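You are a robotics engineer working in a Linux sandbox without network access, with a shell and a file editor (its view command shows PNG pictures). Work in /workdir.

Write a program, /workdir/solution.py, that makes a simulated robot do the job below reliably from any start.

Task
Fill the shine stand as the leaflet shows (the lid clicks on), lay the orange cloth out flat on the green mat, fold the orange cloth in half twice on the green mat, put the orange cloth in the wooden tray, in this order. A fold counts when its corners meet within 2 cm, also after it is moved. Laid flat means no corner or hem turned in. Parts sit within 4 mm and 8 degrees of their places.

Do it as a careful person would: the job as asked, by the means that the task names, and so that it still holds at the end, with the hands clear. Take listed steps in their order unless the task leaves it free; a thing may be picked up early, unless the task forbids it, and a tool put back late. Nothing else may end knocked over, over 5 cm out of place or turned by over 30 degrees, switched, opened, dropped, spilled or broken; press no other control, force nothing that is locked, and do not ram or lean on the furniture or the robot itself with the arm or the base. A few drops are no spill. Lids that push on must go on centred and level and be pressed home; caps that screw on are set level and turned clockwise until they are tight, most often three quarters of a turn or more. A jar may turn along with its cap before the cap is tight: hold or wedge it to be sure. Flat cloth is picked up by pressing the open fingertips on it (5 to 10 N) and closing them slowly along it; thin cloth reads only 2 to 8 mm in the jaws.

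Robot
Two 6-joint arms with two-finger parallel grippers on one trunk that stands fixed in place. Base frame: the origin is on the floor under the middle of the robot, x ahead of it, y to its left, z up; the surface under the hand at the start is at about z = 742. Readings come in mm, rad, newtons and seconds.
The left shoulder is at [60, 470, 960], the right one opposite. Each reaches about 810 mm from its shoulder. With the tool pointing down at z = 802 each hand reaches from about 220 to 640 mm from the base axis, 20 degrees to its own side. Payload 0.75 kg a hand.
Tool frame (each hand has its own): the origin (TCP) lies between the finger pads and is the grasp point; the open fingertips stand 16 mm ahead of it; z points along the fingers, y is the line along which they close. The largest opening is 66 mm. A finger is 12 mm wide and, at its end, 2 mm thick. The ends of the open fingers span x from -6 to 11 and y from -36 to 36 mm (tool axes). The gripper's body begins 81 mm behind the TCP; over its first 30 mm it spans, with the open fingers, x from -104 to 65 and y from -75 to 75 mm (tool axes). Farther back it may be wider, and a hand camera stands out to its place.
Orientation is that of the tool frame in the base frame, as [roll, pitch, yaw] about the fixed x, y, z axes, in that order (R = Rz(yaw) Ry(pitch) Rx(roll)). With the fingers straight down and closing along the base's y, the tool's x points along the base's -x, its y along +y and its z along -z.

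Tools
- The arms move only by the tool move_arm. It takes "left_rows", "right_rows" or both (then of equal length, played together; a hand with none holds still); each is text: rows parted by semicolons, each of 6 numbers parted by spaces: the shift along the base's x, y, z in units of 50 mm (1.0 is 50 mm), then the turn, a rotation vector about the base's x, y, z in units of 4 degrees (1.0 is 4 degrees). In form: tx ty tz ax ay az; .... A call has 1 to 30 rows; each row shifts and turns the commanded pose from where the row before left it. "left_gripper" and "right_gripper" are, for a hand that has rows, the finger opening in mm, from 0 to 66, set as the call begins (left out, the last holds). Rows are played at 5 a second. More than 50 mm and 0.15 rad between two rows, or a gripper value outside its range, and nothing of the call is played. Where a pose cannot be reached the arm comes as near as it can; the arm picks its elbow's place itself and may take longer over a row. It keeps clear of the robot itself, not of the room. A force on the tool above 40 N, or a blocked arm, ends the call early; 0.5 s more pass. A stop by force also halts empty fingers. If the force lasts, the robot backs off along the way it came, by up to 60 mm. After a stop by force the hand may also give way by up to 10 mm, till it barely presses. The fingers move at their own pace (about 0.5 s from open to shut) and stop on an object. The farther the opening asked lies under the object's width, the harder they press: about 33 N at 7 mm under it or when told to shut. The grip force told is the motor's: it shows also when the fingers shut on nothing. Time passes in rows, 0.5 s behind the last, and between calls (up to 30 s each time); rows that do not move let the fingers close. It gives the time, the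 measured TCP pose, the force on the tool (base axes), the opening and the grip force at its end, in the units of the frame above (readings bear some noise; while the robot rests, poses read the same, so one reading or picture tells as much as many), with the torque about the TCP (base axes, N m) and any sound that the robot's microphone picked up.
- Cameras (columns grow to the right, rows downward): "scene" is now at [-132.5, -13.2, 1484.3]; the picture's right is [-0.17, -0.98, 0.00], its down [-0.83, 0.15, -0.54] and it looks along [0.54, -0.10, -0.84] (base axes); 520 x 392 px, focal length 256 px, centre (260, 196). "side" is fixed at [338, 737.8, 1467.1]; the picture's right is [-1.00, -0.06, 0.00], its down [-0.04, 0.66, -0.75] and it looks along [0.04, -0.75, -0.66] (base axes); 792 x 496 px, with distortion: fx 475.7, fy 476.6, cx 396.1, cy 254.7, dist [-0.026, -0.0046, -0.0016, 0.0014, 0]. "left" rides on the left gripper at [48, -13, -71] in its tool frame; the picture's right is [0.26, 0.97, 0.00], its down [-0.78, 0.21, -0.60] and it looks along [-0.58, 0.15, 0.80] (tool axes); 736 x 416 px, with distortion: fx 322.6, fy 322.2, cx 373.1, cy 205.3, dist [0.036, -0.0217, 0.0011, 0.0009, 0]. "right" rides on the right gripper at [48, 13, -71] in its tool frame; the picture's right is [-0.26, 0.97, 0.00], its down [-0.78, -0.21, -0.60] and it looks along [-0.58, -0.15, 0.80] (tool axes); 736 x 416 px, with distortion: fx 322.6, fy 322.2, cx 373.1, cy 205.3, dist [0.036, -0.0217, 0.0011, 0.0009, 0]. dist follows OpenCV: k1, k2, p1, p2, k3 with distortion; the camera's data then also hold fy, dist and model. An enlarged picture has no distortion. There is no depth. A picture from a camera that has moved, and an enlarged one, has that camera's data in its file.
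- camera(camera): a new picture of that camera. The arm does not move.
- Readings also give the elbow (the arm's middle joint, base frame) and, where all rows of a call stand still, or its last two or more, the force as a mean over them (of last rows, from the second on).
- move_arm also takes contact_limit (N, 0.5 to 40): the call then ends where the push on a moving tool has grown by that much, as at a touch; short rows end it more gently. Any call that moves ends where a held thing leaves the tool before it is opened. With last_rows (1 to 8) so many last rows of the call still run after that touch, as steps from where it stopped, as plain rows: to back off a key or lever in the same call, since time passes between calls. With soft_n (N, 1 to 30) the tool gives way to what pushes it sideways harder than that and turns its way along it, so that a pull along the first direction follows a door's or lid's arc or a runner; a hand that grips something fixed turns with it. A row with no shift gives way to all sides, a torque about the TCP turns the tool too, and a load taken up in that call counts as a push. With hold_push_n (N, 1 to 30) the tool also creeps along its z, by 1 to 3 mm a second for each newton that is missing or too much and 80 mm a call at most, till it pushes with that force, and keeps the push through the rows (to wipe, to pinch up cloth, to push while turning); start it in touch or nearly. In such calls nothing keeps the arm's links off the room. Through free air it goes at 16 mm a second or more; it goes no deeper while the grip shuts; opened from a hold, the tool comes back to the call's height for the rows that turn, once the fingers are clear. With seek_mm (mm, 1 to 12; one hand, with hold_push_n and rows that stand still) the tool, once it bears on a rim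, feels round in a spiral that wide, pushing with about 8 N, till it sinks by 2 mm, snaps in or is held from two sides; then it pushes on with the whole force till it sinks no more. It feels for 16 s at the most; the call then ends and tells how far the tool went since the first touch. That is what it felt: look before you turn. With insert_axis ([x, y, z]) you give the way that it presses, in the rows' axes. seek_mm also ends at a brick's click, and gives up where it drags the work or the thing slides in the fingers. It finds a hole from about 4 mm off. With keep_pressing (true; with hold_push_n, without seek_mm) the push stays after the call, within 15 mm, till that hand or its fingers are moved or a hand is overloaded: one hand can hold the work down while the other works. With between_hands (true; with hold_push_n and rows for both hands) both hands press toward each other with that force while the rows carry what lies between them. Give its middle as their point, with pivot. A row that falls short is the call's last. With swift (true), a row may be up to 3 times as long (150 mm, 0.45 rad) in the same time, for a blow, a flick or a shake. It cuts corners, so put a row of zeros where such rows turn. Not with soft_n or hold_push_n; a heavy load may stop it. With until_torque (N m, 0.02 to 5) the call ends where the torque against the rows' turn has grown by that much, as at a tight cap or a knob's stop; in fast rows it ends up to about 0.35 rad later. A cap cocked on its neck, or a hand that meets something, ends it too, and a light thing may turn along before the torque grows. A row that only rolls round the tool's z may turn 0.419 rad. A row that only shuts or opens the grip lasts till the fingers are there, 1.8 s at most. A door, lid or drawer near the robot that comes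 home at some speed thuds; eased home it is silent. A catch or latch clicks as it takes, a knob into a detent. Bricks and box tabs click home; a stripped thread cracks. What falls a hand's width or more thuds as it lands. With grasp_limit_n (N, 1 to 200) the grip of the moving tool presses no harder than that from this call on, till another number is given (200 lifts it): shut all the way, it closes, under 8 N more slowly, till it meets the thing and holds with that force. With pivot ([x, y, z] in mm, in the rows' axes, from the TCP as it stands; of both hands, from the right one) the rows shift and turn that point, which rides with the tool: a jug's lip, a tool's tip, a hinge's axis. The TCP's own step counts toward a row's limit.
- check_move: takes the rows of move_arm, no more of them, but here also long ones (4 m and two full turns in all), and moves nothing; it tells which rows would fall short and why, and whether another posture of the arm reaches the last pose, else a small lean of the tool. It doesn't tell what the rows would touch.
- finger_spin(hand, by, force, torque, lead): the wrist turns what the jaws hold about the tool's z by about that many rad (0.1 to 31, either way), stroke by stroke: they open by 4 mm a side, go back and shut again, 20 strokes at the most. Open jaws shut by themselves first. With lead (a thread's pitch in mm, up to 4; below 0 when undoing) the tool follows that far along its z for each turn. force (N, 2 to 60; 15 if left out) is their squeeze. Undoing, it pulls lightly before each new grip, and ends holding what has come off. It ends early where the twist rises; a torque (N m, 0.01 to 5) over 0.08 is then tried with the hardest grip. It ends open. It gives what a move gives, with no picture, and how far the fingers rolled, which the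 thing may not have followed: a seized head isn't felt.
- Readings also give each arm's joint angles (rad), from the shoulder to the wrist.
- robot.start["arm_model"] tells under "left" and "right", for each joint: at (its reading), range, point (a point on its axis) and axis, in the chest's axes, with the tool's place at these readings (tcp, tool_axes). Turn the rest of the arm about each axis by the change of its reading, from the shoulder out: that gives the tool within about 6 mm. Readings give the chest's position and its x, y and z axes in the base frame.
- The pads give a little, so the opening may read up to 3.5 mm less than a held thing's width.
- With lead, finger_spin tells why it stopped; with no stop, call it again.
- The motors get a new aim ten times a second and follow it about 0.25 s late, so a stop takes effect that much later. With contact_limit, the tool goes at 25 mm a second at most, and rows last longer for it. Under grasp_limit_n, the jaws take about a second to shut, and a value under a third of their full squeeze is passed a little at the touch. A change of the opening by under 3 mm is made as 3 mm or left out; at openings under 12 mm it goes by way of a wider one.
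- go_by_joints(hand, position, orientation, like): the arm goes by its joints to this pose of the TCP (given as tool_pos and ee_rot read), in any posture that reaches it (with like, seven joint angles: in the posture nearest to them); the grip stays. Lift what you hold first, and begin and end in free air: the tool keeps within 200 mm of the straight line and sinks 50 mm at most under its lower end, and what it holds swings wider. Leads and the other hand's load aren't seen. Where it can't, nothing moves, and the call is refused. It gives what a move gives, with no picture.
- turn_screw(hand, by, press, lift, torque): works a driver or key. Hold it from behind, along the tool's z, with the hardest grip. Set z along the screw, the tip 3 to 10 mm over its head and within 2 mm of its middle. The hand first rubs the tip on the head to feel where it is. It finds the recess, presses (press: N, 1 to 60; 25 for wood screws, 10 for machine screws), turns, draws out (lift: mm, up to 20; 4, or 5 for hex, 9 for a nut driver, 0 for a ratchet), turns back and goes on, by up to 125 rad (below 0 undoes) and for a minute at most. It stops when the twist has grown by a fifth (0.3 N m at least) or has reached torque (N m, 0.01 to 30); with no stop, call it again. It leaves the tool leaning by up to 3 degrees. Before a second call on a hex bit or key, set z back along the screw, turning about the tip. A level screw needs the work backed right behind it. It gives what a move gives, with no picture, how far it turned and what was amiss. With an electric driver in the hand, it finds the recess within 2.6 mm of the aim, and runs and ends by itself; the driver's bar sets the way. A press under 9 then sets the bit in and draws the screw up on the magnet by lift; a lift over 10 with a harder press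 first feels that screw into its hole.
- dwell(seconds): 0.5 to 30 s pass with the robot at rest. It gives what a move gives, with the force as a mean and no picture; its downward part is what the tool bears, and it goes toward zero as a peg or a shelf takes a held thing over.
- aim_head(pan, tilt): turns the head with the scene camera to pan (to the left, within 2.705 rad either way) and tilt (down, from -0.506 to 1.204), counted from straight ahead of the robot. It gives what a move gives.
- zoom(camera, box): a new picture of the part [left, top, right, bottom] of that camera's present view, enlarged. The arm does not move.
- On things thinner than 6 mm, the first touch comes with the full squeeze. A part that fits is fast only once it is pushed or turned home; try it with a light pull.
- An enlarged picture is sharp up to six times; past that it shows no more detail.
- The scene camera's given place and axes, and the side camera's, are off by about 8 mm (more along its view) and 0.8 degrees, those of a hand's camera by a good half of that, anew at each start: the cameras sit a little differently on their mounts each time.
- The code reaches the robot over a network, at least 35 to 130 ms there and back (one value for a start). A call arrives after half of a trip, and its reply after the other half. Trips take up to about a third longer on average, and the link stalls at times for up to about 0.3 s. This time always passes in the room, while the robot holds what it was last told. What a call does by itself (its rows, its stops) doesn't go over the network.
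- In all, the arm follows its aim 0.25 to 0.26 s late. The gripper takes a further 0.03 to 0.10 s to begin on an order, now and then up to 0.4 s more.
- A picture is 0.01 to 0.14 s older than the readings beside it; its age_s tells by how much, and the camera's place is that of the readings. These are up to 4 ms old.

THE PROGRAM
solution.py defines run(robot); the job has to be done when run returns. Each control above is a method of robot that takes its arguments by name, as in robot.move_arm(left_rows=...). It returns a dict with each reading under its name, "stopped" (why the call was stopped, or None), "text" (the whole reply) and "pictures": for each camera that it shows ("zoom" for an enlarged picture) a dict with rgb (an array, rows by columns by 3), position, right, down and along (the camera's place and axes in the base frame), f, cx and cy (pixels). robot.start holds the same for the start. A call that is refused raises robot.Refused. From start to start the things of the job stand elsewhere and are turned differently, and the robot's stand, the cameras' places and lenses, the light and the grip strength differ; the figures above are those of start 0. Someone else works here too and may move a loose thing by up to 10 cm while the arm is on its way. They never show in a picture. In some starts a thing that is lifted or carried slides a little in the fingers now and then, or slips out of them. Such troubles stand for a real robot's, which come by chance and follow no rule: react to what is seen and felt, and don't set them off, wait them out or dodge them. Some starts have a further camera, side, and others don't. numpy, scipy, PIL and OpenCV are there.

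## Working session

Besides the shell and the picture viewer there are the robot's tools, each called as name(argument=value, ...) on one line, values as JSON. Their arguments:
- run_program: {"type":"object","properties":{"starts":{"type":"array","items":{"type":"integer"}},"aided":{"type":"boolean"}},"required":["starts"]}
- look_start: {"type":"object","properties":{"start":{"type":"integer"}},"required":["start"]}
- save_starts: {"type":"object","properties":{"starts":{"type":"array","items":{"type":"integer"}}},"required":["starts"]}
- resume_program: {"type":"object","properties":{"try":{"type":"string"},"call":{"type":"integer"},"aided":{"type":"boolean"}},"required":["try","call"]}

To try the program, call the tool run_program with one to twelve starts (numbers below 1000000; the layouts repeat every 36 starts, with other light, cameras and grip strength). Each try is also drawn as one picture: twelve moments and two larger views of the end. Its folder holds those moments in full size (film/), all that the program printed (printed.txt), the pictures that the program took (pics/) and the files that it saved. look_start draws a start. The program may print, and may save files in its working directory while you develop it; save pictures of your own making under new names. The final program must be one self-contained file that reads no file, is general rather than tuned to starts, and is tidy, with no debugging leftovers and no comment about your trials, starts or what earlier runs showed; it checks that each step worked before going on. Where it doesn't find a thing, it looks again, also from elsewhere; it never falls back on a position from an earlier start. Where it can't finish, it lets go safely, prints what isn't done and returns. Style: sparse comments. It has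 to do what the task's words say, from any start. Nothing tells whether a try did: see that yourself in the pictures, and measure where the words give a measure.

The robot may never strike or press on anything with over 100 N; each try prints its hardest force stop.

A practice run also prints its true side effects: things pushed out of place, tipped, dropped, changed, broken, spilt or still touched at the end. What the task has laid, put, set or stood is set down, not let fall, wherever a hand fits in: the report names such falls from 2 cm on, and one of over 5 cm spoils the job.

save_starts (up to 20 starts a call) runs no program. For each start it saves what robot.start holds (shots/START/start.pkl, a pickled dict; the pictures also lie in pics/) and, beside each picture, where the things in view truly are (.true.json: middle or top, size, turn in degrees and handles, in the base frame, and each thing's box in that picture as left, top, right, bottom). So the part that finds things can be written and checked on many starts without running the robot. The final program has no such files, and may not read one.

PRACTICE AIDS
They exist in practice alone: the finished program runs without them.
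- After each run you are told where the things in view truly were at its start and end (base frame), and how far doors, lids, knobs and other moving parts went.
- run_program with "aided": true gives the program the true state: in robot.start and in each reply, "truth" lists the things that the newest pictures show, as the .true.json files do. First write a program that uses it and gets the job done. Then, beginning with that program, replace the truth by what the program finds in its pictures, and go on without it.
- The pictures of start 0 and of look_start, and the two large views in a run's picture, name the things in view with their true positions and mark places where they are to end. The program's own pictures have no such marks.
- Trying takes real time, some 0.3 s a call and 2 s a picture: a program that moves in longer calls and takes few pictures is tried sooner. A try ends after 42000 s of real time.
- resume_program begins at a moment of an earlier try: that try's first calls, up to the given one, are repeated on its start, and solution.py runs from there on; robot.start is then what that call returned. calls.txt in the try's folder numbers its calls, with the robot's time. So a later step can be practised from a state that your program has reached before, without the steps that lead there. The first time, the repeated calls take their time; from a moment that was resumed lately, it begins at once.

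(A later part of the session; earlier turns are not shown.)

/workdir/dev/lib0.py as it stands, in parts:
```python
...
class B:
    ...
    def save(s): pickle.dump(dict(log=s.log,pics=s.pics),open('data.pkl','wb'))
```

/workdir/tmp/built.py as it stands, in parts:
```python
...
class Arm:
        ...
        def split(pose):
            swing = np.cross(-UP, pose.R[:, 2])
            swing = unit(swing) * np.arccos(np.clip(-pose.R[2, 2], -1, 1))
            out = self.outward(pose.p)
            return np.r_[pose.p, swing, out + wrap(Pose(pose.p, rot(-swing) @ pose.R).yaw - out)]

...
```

```bash
cd /workdir && sed -n '/^class Folding/,$p' solution.py | head -700
```

```text
class Folding:
    def __init__(self, rig, mat):
        self.rig, self.mat = rig, mat
        self.left, self.right = rig.arms
        # Where the cloth lies for its second fold: within reach of both hands.
        self.crosswise = Pose([524, mat.p[1] + 10 + 0.15 * (mat.p[0] - 495), MAT_Z])
        self.tray = None
        self.round, self.leeway = 0, 0.0  # the leeway is for small flaws that outlast turning the cloth over
        self.overhang = 0.0  # of the first fold's upper right corner, which hides the lower one

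    def see(self, point=None, radius=330, height=2):
        return see_cloth(self.rig, self.mat, point, radius, height)

    def press(self, shape, station, force):
        """Sets the fingertips on the cloth, unless it has been moved."""
        rig = self.rig
        go(rig, raised(station, 16))
        rig.settle(raised(station, 14), 1.5, 3)
        if shape and not shape.still_in(rig.head_view(shape.centre, 260), self.mat):
            raise Miss("the cloth was moved")
        go(rig, station, step=5, free=False)
        go(rig, station, rows=2, push=-force * UP)

    def pinch(self, shape, station):
        self.press(shape, station, 7)
        go(self.rig, station, rows=2, push=-7 * UP, grip=0, grasp_limit_n=200)
        try:
            carry(self.rig, raised(station, 33), step=15)
        except Mishap:
            raise Miss("the pinch missed")

    def scoop(self, arm, fold, slope, depth, back=0):
        """Slips a finger under the pinned cloth's fold and grips its faces; the fold's y points into the cloth."""
        rig = self.rig

        def at(x, y, z):
            return {arm: scooping(fold, [x, y, z], 180 * (arm is self.left), 26, slope, SKEW * (arm is self.left))}

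        go(rig, at(0, -10, 12), grip=26)
        rig.settle(at(0, -10, 9), 1.5, 2)
        go(rig, at(0, -7, 1.5), rows=2, free=False)
        # Moving to and fro, the finger slides under the fold instead of pushing it along.
        strokes = [*zip((12, -12) * 4 + (0,), np.linspace(-4, depth, 9)), (0, depth), (0, depth - back)]
        go(rig, *(at(x, y, 1.5 + max(y, 0) / 20) for x, y in strokes), step=12, rest=1, free=False)
        go(rig, {arm: arm.aim}, rows=2, grip=0, grasp_limit_n=200, free=False)
        if arm.opening < HOLDING:
            raise Miss("the fold was not caught")

    def attempt(self, step, shape):
        for _ in range(3):
            try:
                return step(shape)
            except Miss as miss:
                print("Trying again:", miss)
                let_go(self.rig)
                shape = self.see()
        return step(shape)

    def take_corners(self, shape):
        """Pinches the two corners of the nearest short hem."""
        corners = [corner for corner in shape.corners if corner.angle < 2.2 and corner.bluntness < 8]
        pairs = [(a, b) for a in corners for b in corners if 230 < (b.index - a.index) % len(shape.edge) < 335
                 and norm(a.p - b.p) > 170 and unit(a.p - b.p)[1] > 0.35]
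        if not pairs:
            raise Miss("no two corners of the cloth are in sight")
        pair = min(pairs, key=lambda pair: pair[0].p[0] + pair[1].p[0] - pair[0].p[1] + pair[1].p[1])
        grips = {}
        for arm, corner, side in zip(self.rig.arms, pair, (1, -1)):
            frame = Pose(corner.p, rot_z(corner.inward + side * np.pi / 4))
            twist = wrap(frame.yaw) + side * np.pi / 2 - arm.outward(corner.p)
            grips[arm] = max((hand_at(arm, frame @ Pose([BITE / 2 - 2, -side * INSET, 0], rot_z(turn)), 1.5 * UP, side)
                              for turn in np.clip(twist + np.arange(5) * 0.15, -2.9, 2.9) - twist),
                             key=lambda grip: min(clearance(grip, self.rig.obstacles, hand_points(40)), 12))
        go(self.rig, raised(grips, 110), grip=BITE + 4)
        self.pinch(shape, grips)
        return hem_frame(pair[0].p, pair[1].p), Hem(self.rig, CLOTH_WIDTH - 2 * INSET - 4)

    def over_hem(self, shape, x, opening):
        """Brings the hands over the near corners, x from the hem; returns the hem's frame and the hem."""
        left, right = (corner.p for corner in shape.extremes()[:2])
        frame, hem = hem_frame(left, right), Hem(self.rig, norm(left - right) - 2 * INSET)
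        hem.go(hem.at(frame, x, 150, wider=60), hem.at(frame, x, 70, wider=10), grip=opening)
        return frame, hem

    def take_hem(self, shape):
        """Pinches two corners; of a cloth that has been folded the upper ones, with all fingers on that layer."""
        if not (self.round and shape.is_doubled()):
            return self.take_corners(shape)
        if np.diff(shape.box()[1]) < 0:
            shape = self.turn_back(shape)
        frame, hem = self.over_hem(shape, 29, BITE + 4)
        frame, hem.span = frame @ Pose([0, -4, 0]), hem.span - 8
        self.pinch(shape, hem.at(frame, 29, 3))
        if max(arm.opening for arm in self.rig.arms) > 3.1:
            raise Miss("both layers came up")
        hem.loose = 12.0
        return frame, hem

    def spread(self, shape):
        """Lifts the cloth by two corners and lays it down from the far end."""
        mat = self.mat
        _, hem = self.take_hem(shape)
        remote = np.interp(norm((mat.p - self.left.shoulder)[:2]), [720, 790], [0, 1])
        frame = mat @ Pose([max(-217 + 17 * remote, 250 - mat.p[0]), -8, 0], rot_z(0.13 * remote))
        start = frame @ Pose([0, 12 - 8 * remote, 0])
        aside = start.local(self.left.shoulder) - [0, hem.span / 2, 0]
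        far = min(425 - 10 * remote, mat.p[0] + 205 - frame.p[0], aside[0] + np.sqrt(790 ** 2 - aside[1] ** 2))
        hem.carry(start, (170, 200), (230, 350), (far, 346), step=30, rest=7)
        hem.go(hem.at(start, far, 329), hem.at(start, min(far - 60, 340), 282), hem.at(frame, 100, 70), step=25)
        hem.carry(frame, (62 + hem.loose, 40, 35), step=18)
        hem.release(frame @ Pose([10 + hem.loose, 0, 0]))
        return self.see()

    def smooth(self, shape):
        """Stretches the creases out of the near corners by opening the fingers on them."""
        frame, hem = self.over_hem(shape, 21, 31)
        self.press(shape, hem.at(frame, 21, 1.5), 6)
        hem.go(hem.at(frame, 18, 1.5), rows=2, push=-6 * UP, grip=42)
        hem.leave(frame, 18)
        return self.see()

    def flatten(self, shape):
        for _ in range(2):
            if shape.area > 0.92 * CLOTH_WIDTH * CLOTH_LENGTH:
                shape = self.smooth(shape)
                if shape.is_flat(self.leeway):
                    return shape
        raise Mishap("the cloth does not lie flat")

    def lay_free_hem(self, frame, hem):
        """Lifts the cloth and lays its hanging half down in front; returns where that hem lies."""
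        hem.span -= 5
        hem.carry(frame, (110, 170), (130, 300), (120, 352), step=30)
        place = Pose([max(360, self.mat.p[0] - 140), min(-60, self.mat.p[1] + 50), MAT_Z], self.mat.R)
        hang, half = CLOTH_LENGTH - BITE, CLOTH_LENGTH / 2
        hem.carry(place, (-85, hang + 40), step=30, rest=5)
        # The hanging hem is brushed along the mat, so that it cannot tuck under.
        hem.carry(place, (-85, hang + 24), (33, hang - 25), (half + 8, hang - half + 12), step=25, rest=2)
        return place

    def turn_over(self, shape):
        """Opens the cloth out so that its other hem comes to lie in front."""
        frame, hem = self.take_hem(shape)
        place = self.lay_free_hem(Pose(frame.p, self.mat.R), hem)
        hem.carry(place, (130, 90), (92, 22), step=18)
        hem.go(hem.at(place, 92, 22), grip=44)
        hem.leave(place, 92)
        return self.see()

    def fold_once(self, shape):
        """Lifts the near hem, lays the far one down in front, and brings the near one back onto it."""
        if not shape.is_flat(self.leeway):
            shape = self.flatten(shape)
        frame, hem = self.over_hem(shape, BITE / 2 - 2, BITE + 4)
        self.pinch(shape, hem.at(frame, BITE / 2 - 2, 1.5))
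        if min(arm.opening for arm in self.rig.arms) < TWO_LAYERS - 0.1:
            raise Miss("only the very hem was caught")
        place = self.lay_free_hem(frame, hem)
        laid = self.see(place.p, 200)
        ends = [laid.corner_toward(place, (-1, side)).p for side in (1, -1)]
        slant = shape.slant()
        frame = hem_frame(*ends) @ (Pose([-4, -8.5, 0], rot_z(0.023)) if slant > 0 else Pose([-4, 1, 0]))
        hem.carry(frame, (120, 108), (79, 76, 17), (50, 44, 35), step=18)
        hem.release(frame)
        shape = self.see(place.apply([60, 0, 0]), 210, 4)
        gaps = np.subtract([corner.p for corner in shape.extremes()[:2]], ends) @ frame.R
        self.overhang = np.clip(2.5 - gaps[1, 0], -2.5, 14)
        if max(norm(gaps).max() - 22, -11 - gaps[int(slant > 0), 0]) > self.leeway or not shape.is_folded_once():
            raise Mishap("the corners of the first fold do not meet")
        return shape

    def swing(self, shape, start, goal):
        """Slides the folded cloth from pose to pose under two fingertips; its hems are on their -y side."""
        rig = self.rig
        # Far from its shoulder, the left wrist would straighten out.
        nearer = np.interp(norm((self.crosswise.p - self.left.shoulder)[:2]), [775, 805], [7, 29])

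        def on(part):
            frame = start.moved(part * start.twist_to(goal))
            reach, (x, y, _) = np.abs(frame.R) @ HALF_FOLDED, frame.p
            if part:
                frame = Pose([max(x, 295 + reach[0]), min(y, self.mat.p[1] + 222 - reach[1]), MAT_Z], frame.R)
            return {arm: touching(arm, frame.apply(spot), frame.yaw + np.pi / 4)
                    for arm, spot in zip(rig.arms, ((-122, nearer, 3), (97, 2, 3)))}

        go(rig, raised(on(0), 120), grip=0)
        self.press(shape, on(0), 6)
        drag(rig, [on(part) for part in np.linspace(0, 1, 25)[1:]], 6)
        turned = self.see(goal.p, 230, 3)
        box, sides = turned.box()
        if sides.argmax() != np.abs(goal.R[:, 0]).argmax() or abs(box.yaw) > 0.25:
            raise Mishap("the cloth did not turn")
        return turned

    def turn(self, shape):
        """Turns the folded cloth till its hems lie to the right."""
        left, right = (corner.p for corner in shape.extremes()[:2])
        return self.swing(shape, Pose(left, rot_z(heading(right - left))) @ Pose(HALF_FOLDED), self.crosswise)

    def turn_back(self, shape):
        goal = Pose([self.mat.p[0] - 70, min(-60, self.mat.p[1] + 50), MAT_Z], rot_z(-np.pi / 2))
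        return self.swing(shape, shape.box()[0], goal)


    def pinching(self, frame, spot, tilt, roll=0.0):
        skew, roll, tilt = np.radians([SKEW, roll, tilt])
        return hand_at(self.left, frame @ Pose(spot, rot_z(skew)), np.zeros(3), 0, roll, tilt)

    def take_end(self, shape):
        """Lifts the near end by its fold, slips a finger under it and follows the edge to the corners."""
        rig, left, right = self.rig, self.left, self.right
        spine, near, far, _ = (corner.p for corner in shape.extremes())
        laid = Pose(near, rot_z(heading(far - near)))
        x = laid.local(spine)[0] + END_INSET
        fold = Pose(shape.edge_at(laid, x), laid.R @ rot_z(np.pi))
        span = laid.local(fold.p)[1] - 19
        pin = {right: scooping(laid, [x, span - 40, 3], slope=44)}
        if not rig.jump_near(right, scooping(laid, [x, 60, 90], slope=38), True):
            raise Miss("the wrist did not turn")
        go(rig, {left: self.pinching(laid, [x, span, 120], 25), **raised(pin, 50)}, grip={left: 26, right: 0})
        self.press(shape, pin, 8)
        self.scoop(left, fold, np.interp(norm((fold.p - left.shoulder)[:2]), [660, 700], [56, 50]), 21, 9)
        span += 7
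        carry(rig, {left: self.pinching(laid, [x, span - 16, 24], 40)}, step=8)
        go(rig, raised(pin, 15), {right: scooping(laid, [x, 55, 33], slope=44)}, step=12)
        top = laid.apply([x, span - 12, 52])
        carry(rig, {left: self.pinching(laid, laid.local(top), 42, 6)}, step=5)
        corner = Pose(self.see(near + [0, 50, 0], 130).corner_toward(laid, (-1, -1)).p, laid.R)
        x, y, _ = corner.local(top)
        return (corner, y + 24, *self.trace(corner, x, y + 24))

    def trace(self, corner, held_x, span):
        """Follows the lifted edge to its corners and grips them; returns how far they stand out of the grip."""
        rig, left, right = self.rig, self.left, self.right
        x, y = 0.7 * (held_x - END_INSET), span - 44

        def tracing(x, y, z, yaw=-66, slope=38, roll=50):
            return scooping(corner, [x, y, z], roll, 66, slope, yaw)

        go(rig, {right: tracing(-14, 10, 40, -45, 34, 5)}, {right: tracing(x - 20, y - 16, 22)}, grip=66, step=15)
        rig.settle({right: tracing(x - 16, y, 8)}, 2, 2)
        go(rig, {right: tracing(x + 32, y - 6, 8)}, step=8)
        last = (28, 29, 6)
        go(rig, {left: self.pinching(corner, [held_x, span - 14, 44], 30, -5),
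                 right: tracing(38, 34, 7, -55, 36, 0)}, step=5)
        go(rig, {left: self.pinching(corner, [held_x, span - 10, 34], 24, -12),
                 right: tracing(*last, 0, 40, 0)}, rows=12)
        go(rig, {right: scooping(corner, last, 0, 34, 40)}, rows=2, grip=0, grasp_limit_n=200)
        if right.opening < HOLDING:
            raise Miss("the corners were not caught")
        held = self.see(corner.p, 110, 21)
        ray = held.view.pose.p - at_height(held.corner_toward(corner, (-1, -1)).p, MAT_Z + 21)
        eye, ray = right.pose.local(held.view.pose.p), ray @ right.pose.R
        aside, _, deep = (eye - ray * eye[1] / ray[1] - FINGERTIP) * [1, 1, -1]
        if right.opening < TWO_LAYERS or aside + deep > 75 or deep < 4:
            raise Mishap("the corners did not come up together")
        return min(aside, 5 + 0.72 * aside), min(deep, 38)

    def fold_again(self, shape):
        """Turns the near half over onto the far one, like a page."""
        rig, left, right = self.rig, self.left, self.right
        if norm(shape.centre - self.crosswise.p) > 30:
            shape = self.swing(shape, shape.box()[0], self.crosswise)
        corner, span, aside, deep = self.take_end(shape)

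        def both(frame, x, z, roll, spine=None):
            edge = rot_y(np.radians(roll))[:, 0]
            ahead = np.clip(frame.local(spine.p)[0] - 26, -30, 35) if spine else 0
            spot = 9 * edge + [x + ahead, span - deep - 10 * edge[0] ** 2, z]
            # The left wrist cannot roll as far as the right one.
            slope = np.interp(roll, [0, 30, 55, 90, 126, 144, 162, 172], [62, 41, 28, 20, 37, 53, 65, 70])
            angles = 180 - min(roll, 45 + roll / 2), 0, slope, 180 + SKEW * (roll == 0)
            return {left: left.unwound(left.eased(scooping(frame, spot, *angles), 13)),
                    right: scooping(frame, [x, 0, z], roll, 0, SCOOP - 31 * edge[2] ** 2)}

        # The right wrist can roll right over only once it is bent forward again.
        lifted = both(corner @ Pose([0, 24, 0]), 20, 50, 0)
        lifted[right] = lifted[right].shifted(10 * corner.R[:, 1])
        carry(rig, {**lifted, right: right.straightened(lifted[right], -0.2)}, rows=12, free=False)
        if not rig.jump(right, right.straightened(lifted[right], 0.2)):
            raise Mishap("the wrist did not turn")
        carry(rig, lifted, rows=12, free=False)
        start = Pose([max(self.mat.p[0] - 260, 264), corner.p[1] + 20, MAT_Z], corner.R)
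        carry(rig, both(start, 55, 80, 30), both(start, 0, 105, 55), step=12, rest=1)
        laid = self.see(start.apply([170, 60, 0]), 170, 3)
        goal, spine = (Pose(far_corner(laid.edge, corner, side), corner.R) for side in (-1, 1))
        offset, radius = Pose([-15 - 0.4 * aside, 18.5 + 0.3 * deep + 0.6 * self.overhang, 0]), 150 - aside
        arc = [(-radius * (1 + 0.96 * np.cos(angle)), 0.88 * radius * np.sin(angle) + 8, np.degrees(angle))
               for angle in np.linspace(0.4, 0.9, 6) * np.pi]
        carry(rig, *(both(goal @ offset, *point, spine) for point in arc), step=15, rest=2)
        # The lower half is drawn along a little.
        goal = corner_under_hand(rig, right, self.mat, goal @ Pose([-19, -6, 0]))
        spine = corner_under_hand(rig, left, self.mat, spine @ Pose([4, -4, 0]))
        place = goal @ offset
        carry(rig, both(place, -3, 20, 172, spine), step=8)
        go(rig, {left: left.aim}, grip=22)
        way_out = -24 * left.aim.R[:, 2], [-20, 14, 110]
        go(rig, *({left: left.unwound(left.aim.shifted(shift))} for shift in way_out), step=12)
        rig.park(left)
        rig.settle({right: scooping(place, [0, 0, 14], 175)}, 1.0, 3)
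        go(rig, {right: scooping(place, [0, 0, 14], 175, 14)}, grip=14)
        go(rig, {right: scooping(place, [0, -deep - 16, 16], 175, 14)}, step=6)
        go(rig, {right: right.aim.shifted(110 * UP)})
        rig.park()
        shape = self.see(goal.apply([-75, 85, 0]), 170, 6)
        if not shape.is_folded_twice():
            raise Trouble("the corners of the second fold do not meet")
        return shape

    def pat(self, shape):
        """Presses the four corners down onto each other."""
        frame = Pose(shape.extremes()[2].p, shape.box()[0].R @ rot_z(0.75 * np.pi))
        station = {self.right: hand_at(self.right, frame, [30, 0, 5], -1)}
        go(self.rig, raised(station, 110), raised(station, 26), grip=34)
        self.press(shape, station, 8)
        go(self.rig, raised(station, 20), raised(station, 110), step=15)
        self.rig.park()
        return self.see(shape.centre, 170, 6)

    def fold(self):
        """Lays the cloth flat and folds it twice, starting afresh where a step goes wrong."""
        steps = [self.spread, self.flatten, self.fold_once, self.turn, self.fold_again, self.pat]
        step = None
        for round_ in range(5):
            self.round, self.leeway = round_, 6.0 * (round_ >= 2)
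            try:
                shape = self.see()
                if step in steps[-2:] and shape.is_folded_twice():
                    return
                # Turned over twice, the cloth has had each hem hanging free, and lies on the same face again.
                for step in [self.turn_over] * 2 * (round_ in (2, 4)) + steps:
                    shape = self.attempt(step, shape)
                return
            except Mishap as mishap:
                print("Laying the cloth out again:", mishap)
                let_go(self.rig)
        raise Trouble("the cloth could not be folded neatly")

    def find_tray(self):
        """Where the tray stands now; its frame is turned least from the base's axes."""
        middle = self.mat.apply([0, -350, 0])
        for view, radius in zip(outlooks(self.rig, middle, 260), (260, 420, 420)):
            fits = [TRAY.refine([view], self.tray)] if self.tray else []
            pose, support = max(fits + [TRAY.search(view, middle, (radius, radius))], key=lambda fit: fit[1])
            if support > TRAY.enough:
                self.tray = pose
                return Pose(at_height(pose.p, MAT_Z), rot_z(wrap(pose.yaw, np.pi / 2)))
        raise Mishap("the wooden tray was not found")

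    def slide(self, shape, start, goal):
        """Slides the folded cloth from pose to pose under the open fingers."""
        rig, right = self.rig, self.right

        def on(part):
            return {right: hand_at(right, start.moved(part * start.twist_to(goal)), [-10, 0, 5], -1)}

        go(rig, raised(on(0), 120), grip=60)
        self.press(shape, on(0), 7)
        drag(rig, [on(part) for part in np.linspace(0, 1, 21)[1:]], 7)

    def face_tray(self, shape):
        """Turns the folded cloth till its last fold faces the tray."""
        tray = self.find_tray()
        goal = Pose([np.clip(tray.p[0], 410, 460), min(-45, self.mat.p[1] + 120), MAT_Z], self.mat.R @ rot_z(np.pi / 2))
        box, sides = shape.box()
        self.slide(shape, box @ Pose(np.zeros(3), rot_z(np.pi / 2 * (sides[0] > sides[1]))), goal)
        turned = self.see(goal.p, 170, 6)
        box, sides = turned.box()
        if sides[0] < sides[1] or abs(box.yaw) > 0.35:
            raise Miss("the cloth did not turn")
        return turned

    def stow(self, shape):
        """Pins the folded cloth, slips a finger under its last fold, and draws it into the tray by that."""
        rig, left, right = self.rig, self.left, self.right
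        tray, box = self.find_tray(), shape.box()[0]
        spine = Pose(shape.edge_at(box @ Pose(np.zeros(3), rot_z(np.pi)), 0), box.R)

        def at(frame, y, z, slope, opening=0.0):
            return {right: scooping(frame, [0, y, z], 0, opening, slope)}

        pin = {left: touching(left, spine.apply([0, 64, 6]), left.outward(spine.p) + 1.2)}
        go(rig, {**raised(pin, 110), **at(spine, -30, 110, 50, 26)}, grip={left: 0, right: 26})
        self.press(shape, pin, 8)
        self.scoop(right, spine, 38, 19)
        go(rig, raised(pin, 20), raised(pin, 120), step=20)
        rig.park(left)
        carry(rig, at(spine, 10, 30, 45), at(tray, 160, 50, 55), step=12)
        tray = self.find_tray()
        carry(rig, at(tray, 80, 50, 60), at(tray, 0, 36, 68), step=12)
        carry(rig, at(tray, -42, 20, 74), at(tray, -50, 9, 75), step=8)
        go(rig, at(tray, -62, 9, 75, 22), grip=22)
        go(rig, at(tray, -74, 32, 82, 22), at(tray, -60, 130, 90), step=15)
        rig.park()
        return tray

    def put_away(self):
        for _ in range(3):
            try:
                shape = self.attempt(self.face_tray, self.see(None, 280, 6))
                tray = self.attempt(self.stow, shape)
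            except Mishap as mishap:
                print("Trying again:", mishap)
                let_go(self.rig)
                continue
            for _ in range(3):
                stowed = see_cloth_in_tray(self.rig, tray, shape)
                if stowed is None or box_distance(tray.local(stowed.centre), TRAY.half, 0) > -45:
                    break
                if box_distance(tray.local(stowed.edge), TRAY.half, 0).max() < -2:
                    return
                self.slide(None, *(Pose(p + 6 * UP, tray.R @ rot_z(np.pi / 2)) for p in (stowed.centre, tray.p)))
        raise Trouble("the cloth does not lie in the tray")


# ---------------------------------------------------------------- the job

def get_ready(rig):
    """Finds the mat and calibrates the cameras and the hands on it."""
    for arm in rig.arms:
        rig.jump(arm, arm.home)
    mat = find_mat(rig)
    calibrate_hands(rig, mat)
    rig.park()
    return recentre(rig, mat)


def run(robot):
    rig = Rig(robot)
    to_do = ["fill the shine stand", "lay the cloth flat and fold it twice", "put the cloth in the tray"]
    try:
        mat = get_ready(rig)
        filling = Filling(rig, mat)
        filling.fill()
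        to_do.pop(0)
        rig.obstacles = filling.solids()[1:]
        folding = Folding(rig, mat)
        folding.fold()
        to_do.pop(0)
        folding.put_away()
        print("The job is done.")
    except (Trouble, robot.Refused) as trouble:
        print("Stopped: %s. Not done: %s." % (trouble, "; ".join(to_do)))
        let_go(rig)
```

```bash
cd /workdir && cat > dev/stages.py <<'E'
import sys, glob
from PIL import Image, ImageDraw
run, out, starts = sys.argv[1], sys.argv[2], sys.argv[3:]
W=330
im=Image.new('RGB',(W*len(starts),260*4))
for i,s in enumerate(starts):
    z=sorted(glob.glob(f'/workdir/runs/{run}_start{s}/pics/*_zoom.png'))
    for j,k in enumerate((-21,-18,-9,-1)):
        p=Image.open(z[k]).convert('RGB'); p.thumbnail((W,260)); ImageDraw.Draw(p).text((3,3),f'{s} {z[k].split("/")[-1][:3]}',fill=(255,255,0))
        im.paste(p,(i*W,j*260))
im.save(out)
E
python3 dev/stages.py 097 tmp/s1.png 18 19 20 21 22; python3 dev/stages.py 097 tmp/s2.png 23 24 25 26 27
```

```text
(no output)
```

View /workdir/tmp/s1.png

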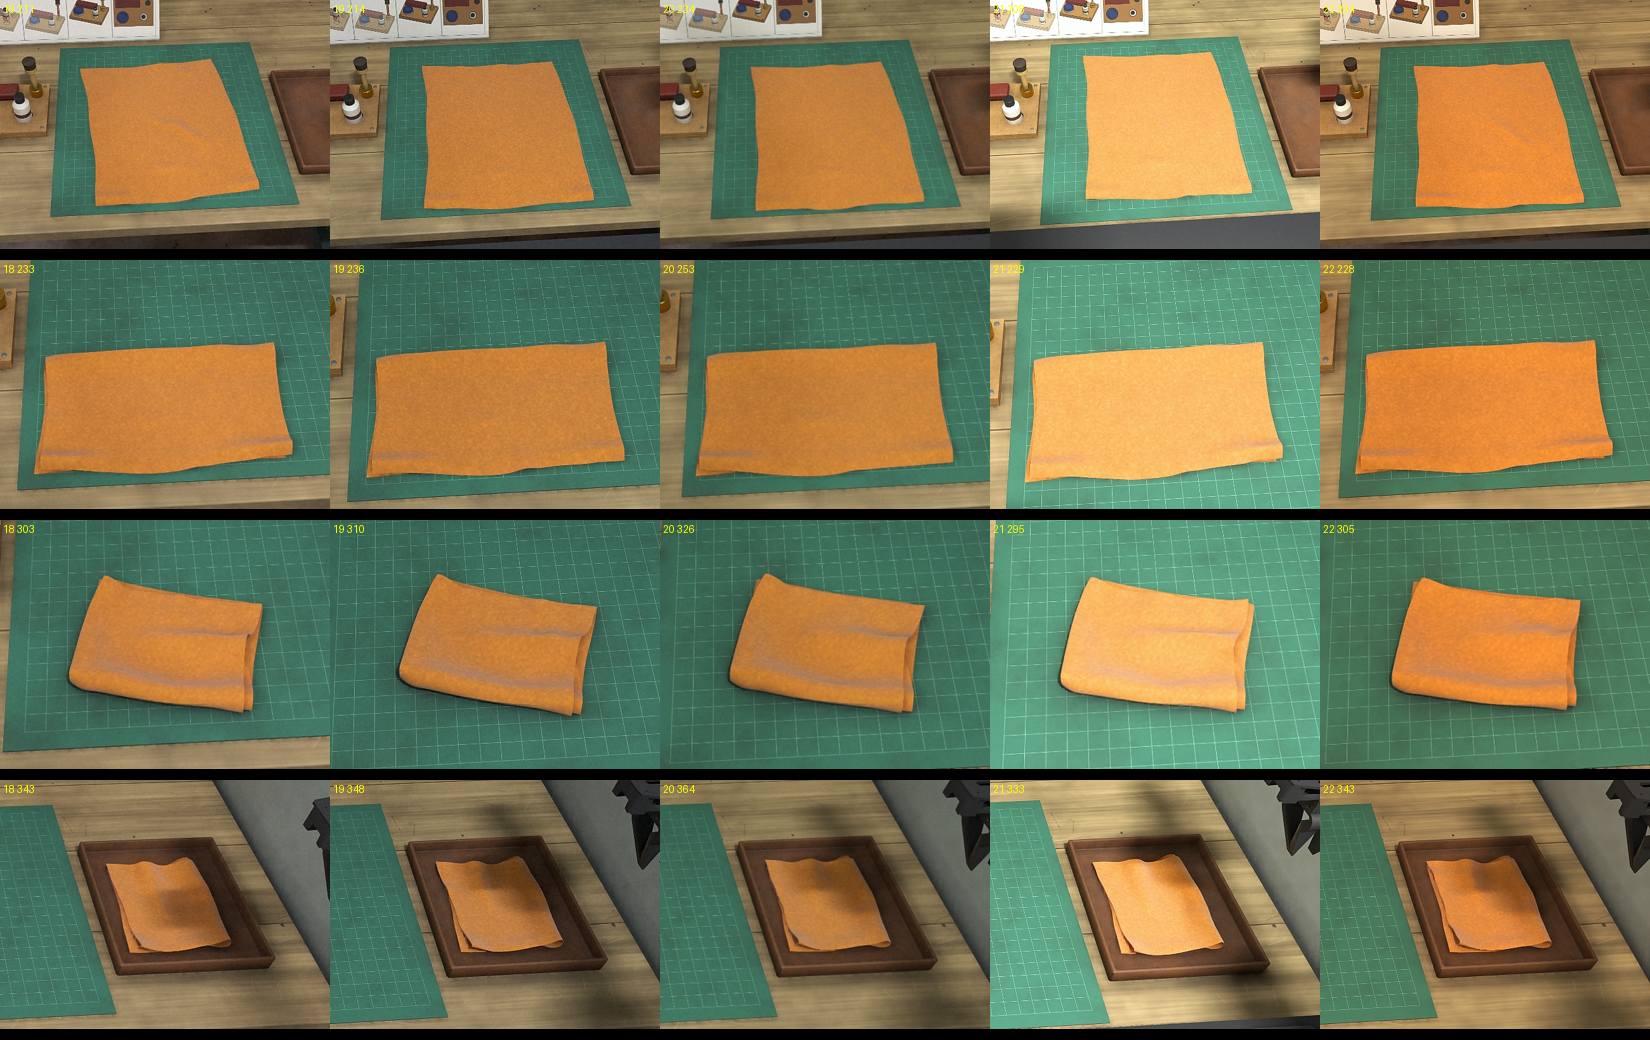

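View /workdir/tmp/s2.png

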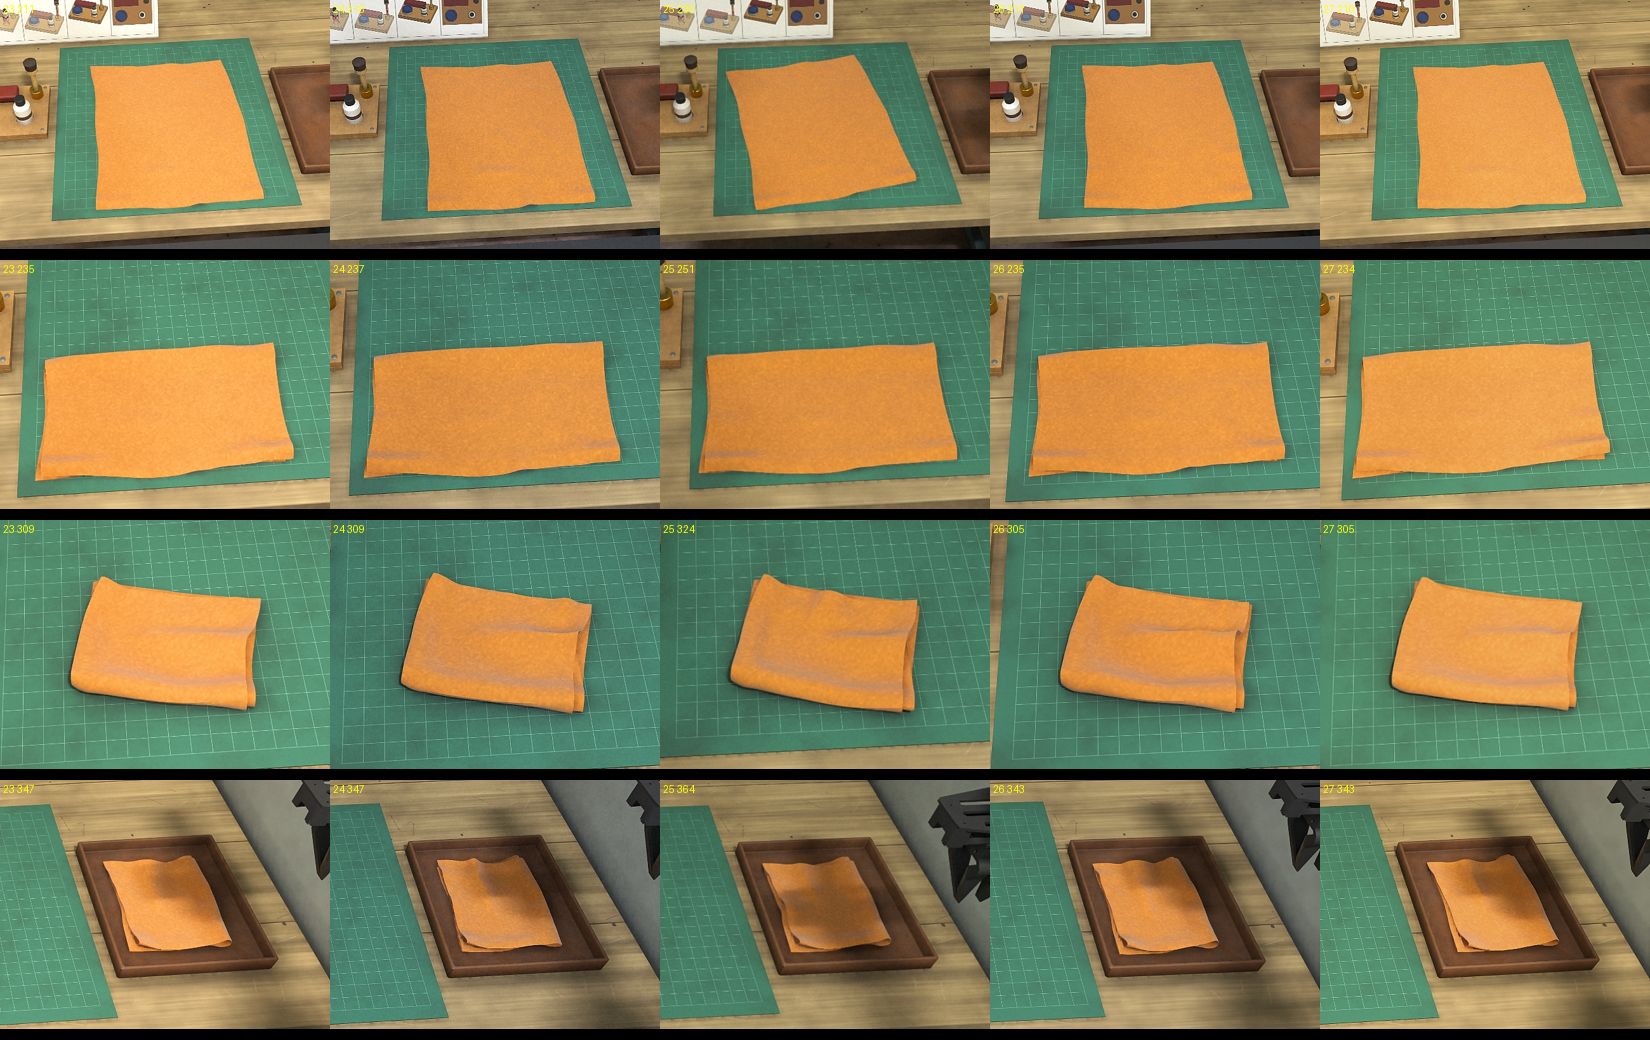

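```bash
cd /workdir && sed -n '/^class Filling/,/^# ------/p' solution.py | head -420; for s in 20 25; do echo == $s; sed -n '28,175p' runs/097_start$s/calls.txt | cut -c1-110 | awk '{printf "%s|", $0} END {print ""}' | cut -c1-200; done; head -50 runs/097_start20/calls.txt | tail -22 | cut -c1-200
```

```text
class Filling:
    def __init__(self, rig, mat):
        self.rig, self.mat, self.arm = rig, mat, rig.left
        self.tin = Part(TIN, 52, 13, TIN_POCKET, POCKET_FLOOR, STAND_TOP)
        self.lid = Part(LID, 54, 2, TIN_POCKET, POCKET_FLOOR + LID_SEAT, POCKET_FLOOR + TIN.height)
        self.brush = Part(BRUSH, 34, 15, SLOT, POCKET_FLOOR, STAND_TOP)
        self.bottle = Part(BOTTLE, 31, 28, BOTTLE_POCKET, POCKET_FLOOR, STAND_TOP)
        self.dauber = Part(DAUBER, 24, 82, BUSH, POCKET_FLOOR, BUSH_TOP, foot=TABLE_Z + 4)
        self.parts = [self.tin, self.lid, self.brush, self.bottle, self.dauber]
        self.middle = mat.apply([-40, 340, 0])
        self.stand, self.fixed = None, [ROBOT_BASE]

    def solids(self, but=None):
        return self.fixed + [part.solid for part in self.parts if part is not but and part.pose]

    def close_views(self, point):
        views = [look_from_hand(self.rig, self.arm, point, turn) for turn in (-0.9, 0.4)]
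        self.rig.park(self.arm)
        return views

    def head_view(self, point, radius):
        view = self.rig.head_view(point, radius)
        hide_arm(view, self.arm)
        return view

    def outlooks(self):
        """Views of the stand's surroundings, each with the half sides of what to search in it."""
        yield self.head_view(self.middle + 20 * UP, 330), (260, 280)
        yield self.head_view(self.middle + 20 * UP, 450), (330, 400)
        for shift in ((-90, -70, 0), (-90, 80, 0), (70, 80, 0), (70, -70, 0)):
            view = look_from_hand(self.rig, self.arm, self.middle + shift, distance=260)
            self.rig.park(self.arm)
            yield view, (330, 400)

    def locate(self, part, view, half):
        """Finds a loose part on the table or on top of the stand."""
        pose, support = part.kind.search(view, self.middle, half, part.foot)
        if pose:
            top = view.project(pose.p + part.kind.height * UP)
            raised = view.on_level(top, TABLE_Z + STAND_TOP + part.kind.height)
            if box_distance(self.stand.local(raised), STAND.half, 0) < 0:
                pose, support = part.kind.search(view, raised, (90, 90), TABLE_Z + STAND_TOP)
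        if support > part.kind.enough:
            part.pose = pose
        return support > part.kind.enough

    def survey(self, first):
        """Looks for the parts from first on."""
        for view, half in self.outlooks():
            found = [self.locate(part, view, half) for part in self.parts[self.parts.index(first):]]
            if found[0]:
                return view
        raise Trouble("the %s was not found" % first.kind.name)

    def find_stand(self):
        for view, half in self.outlooks():
            self.stand, support = STAND.search(view, self.middle, half)
            if support > STAND.enough:
                break
        else:
            raise Trouble("the shine stand was not found")
        plate = find_plate(view, self.middle, (300, 400))
        self.survey(self.dauber)
        pose, support = STAND.refine(self.close_views(self.stand.p + STAND_TOP * UP), self.stand)
        if support > STAND.enough:
            self.stand = pose
        self.fixed += [Solid(self.stand, STAND.half, 0, TABLE_Z + STAND_TOP),
                       post(self.stand.apply(at_height(BUSH, 0)), 12, TABLE_Z + BUSH_TOP),
                       Solid(Pose(self.dauber.pose.p, self.mat.R), (20, 20), 0, TABLE_Z + HOLDER_TOP + 2)]
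        if plate:
            self.fixed += [Solid(*plate, 1, TABLE_Z + 9), Solid(plate[0], plate[1] - 15, 0, TABLE_Z + 28)]

    def goal(self, part):
        if part is self.lid:
            return Pose(self.tin.pose.p + LID_SEAT * UP)
        return self.stand @ Pose(part.seat, rot_z(np.pi / 2))

    def plan(self, part):
        """The grip and the part's pose in its seat that leave the hand most room."""
        arm, goal, solids = self.arm, self.goal(part), self.solids(part)
        turns = np.radians(np.arange(0, 360, 180 if part.kind.period else 15))
        wide, narrow = hand_points(min(66, part.width + 14)), hand_points(min(66, part.width + 8))

        def merit(tool, points, others):
            if not (arm.can_take(tool) and arm.can_take(tool.shifted(45 * UP))):
                return -np.inf
            q = arm.joints_for(tool)
            strain = 0.5 * q[5] ** 2 + 2 * q[3] ** 2 + 25 * max(0, q[1] - 0.85)
            return min(clearance(tool, others, points), 12) - strain

        best = (-np.inf,)
        for shift in (0, 12, -12) if part.kind.period else (0,):
            for tilt in np.radians([0, 8, -8, 16, -16, 22, -22, 28, -28, 34, -34, 40, -40, 48, 56]):
                grips = [part.grip(turn, tilt, shift) for turn in turns]
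                taking = np.array([merit(part.pose @ grip, wide, solids) for grip in grips])
                setting = np.array([merit(goal @ grip, narrow, solids[:1] + solids[2:]) for grip in grips])
                score = (min(taking.max(), setting.max()) + 0.2 * (taking.max() + setting.max())
                         - 8 * abs(tilt) - 0.05 * abs(shift))
                if score > best[0]:
                    best = score, grips[taking.argmax()], turns[setting.argmax()] - turns[taking.argmax()]
        if best[0] == -np.inf:
            raise Trouble("the %s is out of reach" % part.kind.name)
        return best[1], goal @ Pose(np.zeros(3), rot_z(best[2]))

    def travel(self, goal, points, solids, **options):
        """Goes to goal at the lowest height at which points, in the tool's frame, pass over everything."""
        arm = self.arm
        for lift in range(0, 160, 8):
            height = max(arm.aim.p[2], goal.p[2]) + lift
            ends = [arm.eased(Pose(at_height(pose.p, height), pose.R), 10) for pose in (arm.aim, goal)]
            if min(clearance(pose, solids, points) for pose in arm.line(*ends, 24)) > 9:
                break
        return self.rig.move({arm: ends + [goal]}, step=30, rest=3, **options)

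    def withdraw(self, rise):
        arm = self.arm
        top = at_height(arm.aim.p, max(arm.aim.p[2] + rise + 10, TABLE_Z + 160))
        way = [arm.aim.shifted(rise * UP), arm.easy_tool(top, arm.aim.yaw), arm.home]
        if not self.rig.move({arm: way}, free=False):
            self.rig.move({arm: [arm.easy_tool(top, arm.aim.yaw), arm.home]})

    def holds(self, part):
        return abs(self.arm.opening - part.width) < 5

    def take(self, part):
        """Grips the part; returns the grip and the part's pose in its seat, or None."""
        rig, arm = self.rig, self.arm
        overview = self.survey(part)
        grip, goal = self.plan(part)
        expected, opening = part.pose, min(66, part.width + 14)
        if not self.travel((expected @ grip).shifted(part.rise * UP), hand_points(66), self.solids(), grip=66):
            return None
        view = hand_view(rig, arm)
        turn = 0.03 if part.kind.period else 0
        pose, support = fit_pose([view], part.kind.pieces, expected, [1, 1, 1, 0, 0, turn])
        if support < 0.45 or norm(expected.twist_to(pose) * [1, 1, 1, 0, 0, 60]) > 5:
            # It has been moved, or it lies askew: that shows if it is found in the same place again.
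            again = part.doubted is not None and norm(part.doubted - expected.p) < 3
            part.doubted = expected.p
            if not again:
                return None
            pose, support = fit_pose([view, overview], part.kind.pieces, expected, [5, 5, 5, 0.15, 0.15, 3 * turn],
                                     (12, 8, 5, 3, 1.5))
        if support > 0.45:
            part.pose = pose
        tool = part.pose @ grip
        rig.move({arm: [tool.shifted((part.rise - 8) * UP)]}, grip=opening)
        rig.settle({arm: tool.shifted((part.rise - 9) * UP)}, 1.5, 2)
        if rig.move({arm: [tool]}, step=8, rest=1) and arm.pose.p[2] < tool.p[2] + 4:
            rig.move({arm: [tool]}, grip=0, grasp_limit_n=25, free=False)
            if self.holds(part):
                grip = part.pose.inverse() @ arm.pose
                return grip.shifted(-grip.R[:, 1] * (grip.p @ grip.R[:, 1])), goal
            rig.move({arm: [tool]}, grip=opening, free=False)
        return None

    def in_hand(self, part, grip):
        """Where the tool is on the held part, as the hand and the head see it."""
        arm = self.arm
        middle = arm.pose.apply(grip.local(part.kind.height / 2 * UP))
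        views = [hand_view(self.rig, arm), self.head_view(middle, 140)]
        local = [view.placed(arm.pose.inverse() @ view.pose) for view in views]
        # The dauber's wooden shaft hangs before wood and brass.
        pieces = [(grip.local(points), ANY_EDGE if part is self.dauber and tint is YELLOW else tint)
                  for points, tint in part.kind.pieces]
        spread = [3, 0.5, 2, 0 if part is self.brush else 0.005, 0.06, 0.005]
        slip, support = max((fit_pose(local, pieces, Pose(np.zeros(3)), spread, reaches, PAD)
                             for reaches in ((3, 1.5, 0.8), (6, 3, 1.5, 0.8), (14, 9, 6, 3, 1.5, 0.8))),
                            key=lambda fit: fit[1])
        return grip @ slip.inverse() if support > 0.3 else grip

    def insert(self, tool, depth):
        """Lowers the held part by depth past a rim, stirring where it catches."""
        rig, arm = self.rig, self.arm
        tool = tool.shifted(-0.8 * towards(arm.outward(tool.p)))
        rig.move({arm: [tool.shifted((depth + 4) * UP)]}, step=5, rest=1)
        rig.settle({arm: tool.shifted((depth + 3) * UP)}, 1.0, 2)
        height, radii = depth, [3.5, 2.5, 2.5, 1.5]
        ways = np.r_[circle(np.zeros(3), 1, 12)[0], np.zeros((1, 3))]
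        for _ in range(8):
            level = tool.shifted((height - 4.5 if height > max(depth - 7, 3) else -1.5) * UP)
            rig.move({arm: [level]}, step=2.5, rest=1, free=False)
            height = arm.pose.p[2] - tool.p[2]
            if height < 2.5 or not radii or arm.opening < 5:
                break
            if arm.pose.p[2] > level.p[2] + 2:
                radius = radii.pop()
                rig.play({arm: [arm.straining(tool.shifted(height * UP + radius * way), 2.5 * way - 4.5 * UP)
                                for way in ways]}, free=False)
                height = arm.pose.p[2] - tool.p[2]
        return height < 2.5 and arm.opening > 5

    def carry(self, part, grip, goal, depth):
        """Brings the held part into a seat of that depth; returns the last grip and whether it sank home."""
        rig, arm = self.rig, self.arm
        rig.move({arm: [arm.aim.shifted((36 if part is self.dauber else 12) * UP)]}, step=8, free=False)
        for _ in range(4):
            points = np.r_[hand_points(part.width), grip.local(part.points)]
            if self.holds(part):
                self.travel((goal @ grip).shifted((depth + 12) * UP), points, self.solids(part))
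            if not self.holds(part):
                break
            grip = self.in_hand(part, grip)
            if self.insert(goal @ grip, depth):
                return grip, True
        return grip, False

    def press_lid(self, snaps):
        """Presses on the lid with the shut fingertips until it clicks."""
        rig, arm = self.rig, self.arm
        top = self.lid.pose.p + LID.height * UP
        tool = arm.easy_tool(top, arm.outward(top))
        tool = tool.shifted(-tool.R @ FINGERTIP)
        rig.move({arm: [tool.shifted(12 * UP)]}, grip=0, rest=3)
        rig.move({arm: [tool.shifted(1.5 * UP)]}, step=3, free=False)
        for force in (8, 16, 23, 29, 34, 38):
            if not rig.move({arm: [arm.aim]}, rows=3, rest=1, push=-force * UP) or rig.snaps > snaps:
                break
        rig.move({arm: [tool.shifted(3 * UP), tool.shifted(25 * UP)]}, rows=3, free=False)
        rig.move({arm: [arm.aim]}, grip=66, rest=2, free=False)

    def sits(self, part, goal, views):
        """Whether the pictures show the part in its seat."""
        if part is self.dauber:
            pose, support = fit_pose(views, DAUBER.pieces[:1], goal, [0, 0, 1.5, 0.05, 0.05, 0], (9, 5, 3, 1.5))
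        else:
            turns = [0, 0.02, 0.02] if part is self.brush else [0.02, 0.02, 0]
            pose, support = fit_pose(views, part.kind.pieces, goal, [1.5, 1.5, 1.5] + turns)
        middle = part.kind.height / 2 * UP
        part.pose = Pose(at_height(pose.apply(middle), goal.p[2]), goal.R)
        return (support > 0.3 and norm(pose.apply(middle) - goal.apply(middle)) < 5
                and norm(goal.twist_to(pose)[3:]) < 0.12)

    def checked(self, part, goal, view):
        """Whether the part is in its seat; in doubt it is looked at from two more sides."""
        overview = self.head_view(goal.p + 30 * UP, 140)
        if self.sits(part, goal, [view, overview]):
            return True
        return self.sits(part, goal, self.close_views(goal.p + part.kind.height * UP) + [overview])

    def put(self, part):
        rig, arm = self.rig, self.arm
        taken = self.take(part)
        if not taken:
            self.withdraw(part.rise)
            return False
        (grip, goal), snaps = taken, rig.snaps
        grip, home = self.carry(part, grip, goal, part.depth)
        if self.holds(part) and not home:
            self.carry(part, grip, part.pose, TABLE_Z + HOLDER_TOP - part.foot if part is self.dauber else 3)
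        if self.holds(part):
            rig.move({arm: [arm.pose]}, rows=2, push=-2 * UP)
            rig.move({arm: [arm.aim]}, grip=min(66, part.width + 10), free=False)
        rig.move({arm: [arm.aim.shifted(part.rise * UP)]}, step=12, rest=3, free=False)
        if home and part is self.lid:
            part.pose = goal
            self.press_lid(snaps)
            home = rig.snaps > snaps
        view = hand_view(rig, arm)
        self.withdraw(20)
        return home and self.checked(part, goal, view)

    def fill(self):
        self.find_stand()
        for part in self.parts:
            if not any(self.put(part) for _ in range(5)):
                raise Trouble("the %s could not be set in its place" % part.kind.name)


# ---------------------------------------------------------------- two hands on one hem
== 20
28 38.3 s move_arm|29 38.4 s zoom|30 39.1 s zoom|31 42.7 s move_arm|32 42.8 s camera|33 46.2 s move_arm|34 46.2 s camera|35 48.6 s move_arm|36 48.8 s zoom|37 55.4 s move_arm|38 55.5 s camera|39 56.3 s
== 25
28 37.8 s move_arm|29 37.9 s zoom|30 38.8 s zoom|31 42.5 s move_arm|32 42.5 s camera|33 45.9 s move_arm|34 46.0 s camera|35 48.9 s move_arm|36 49.0 s zoom|37 56.1 s move_arm|38 56.1 s camera|39 56.9 s
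29 38.4 s zoom
30 39.1 s zoom
31 42.7 s move_arm
32 42.8 s camera
33 46.2 s move_arm
34 46.2 s camera
35 48.6 s move_arm
36 48.8 s zoom
37 55.4 s move_arm
38 55.5 s camera
39 56.3 s move_arm
40 57.2 s move_arm
41 58.6 s move_arm
42 59.9 s move_arm
43 60.8 s move_arm
44 64.3 s move_arm
45 64.4 s camera
46 64.5 s zoom
47 65.7 s move_arm
48 66.7 s move_arm
49 67.6 s move_arm
50 69.0 s move_arm
```

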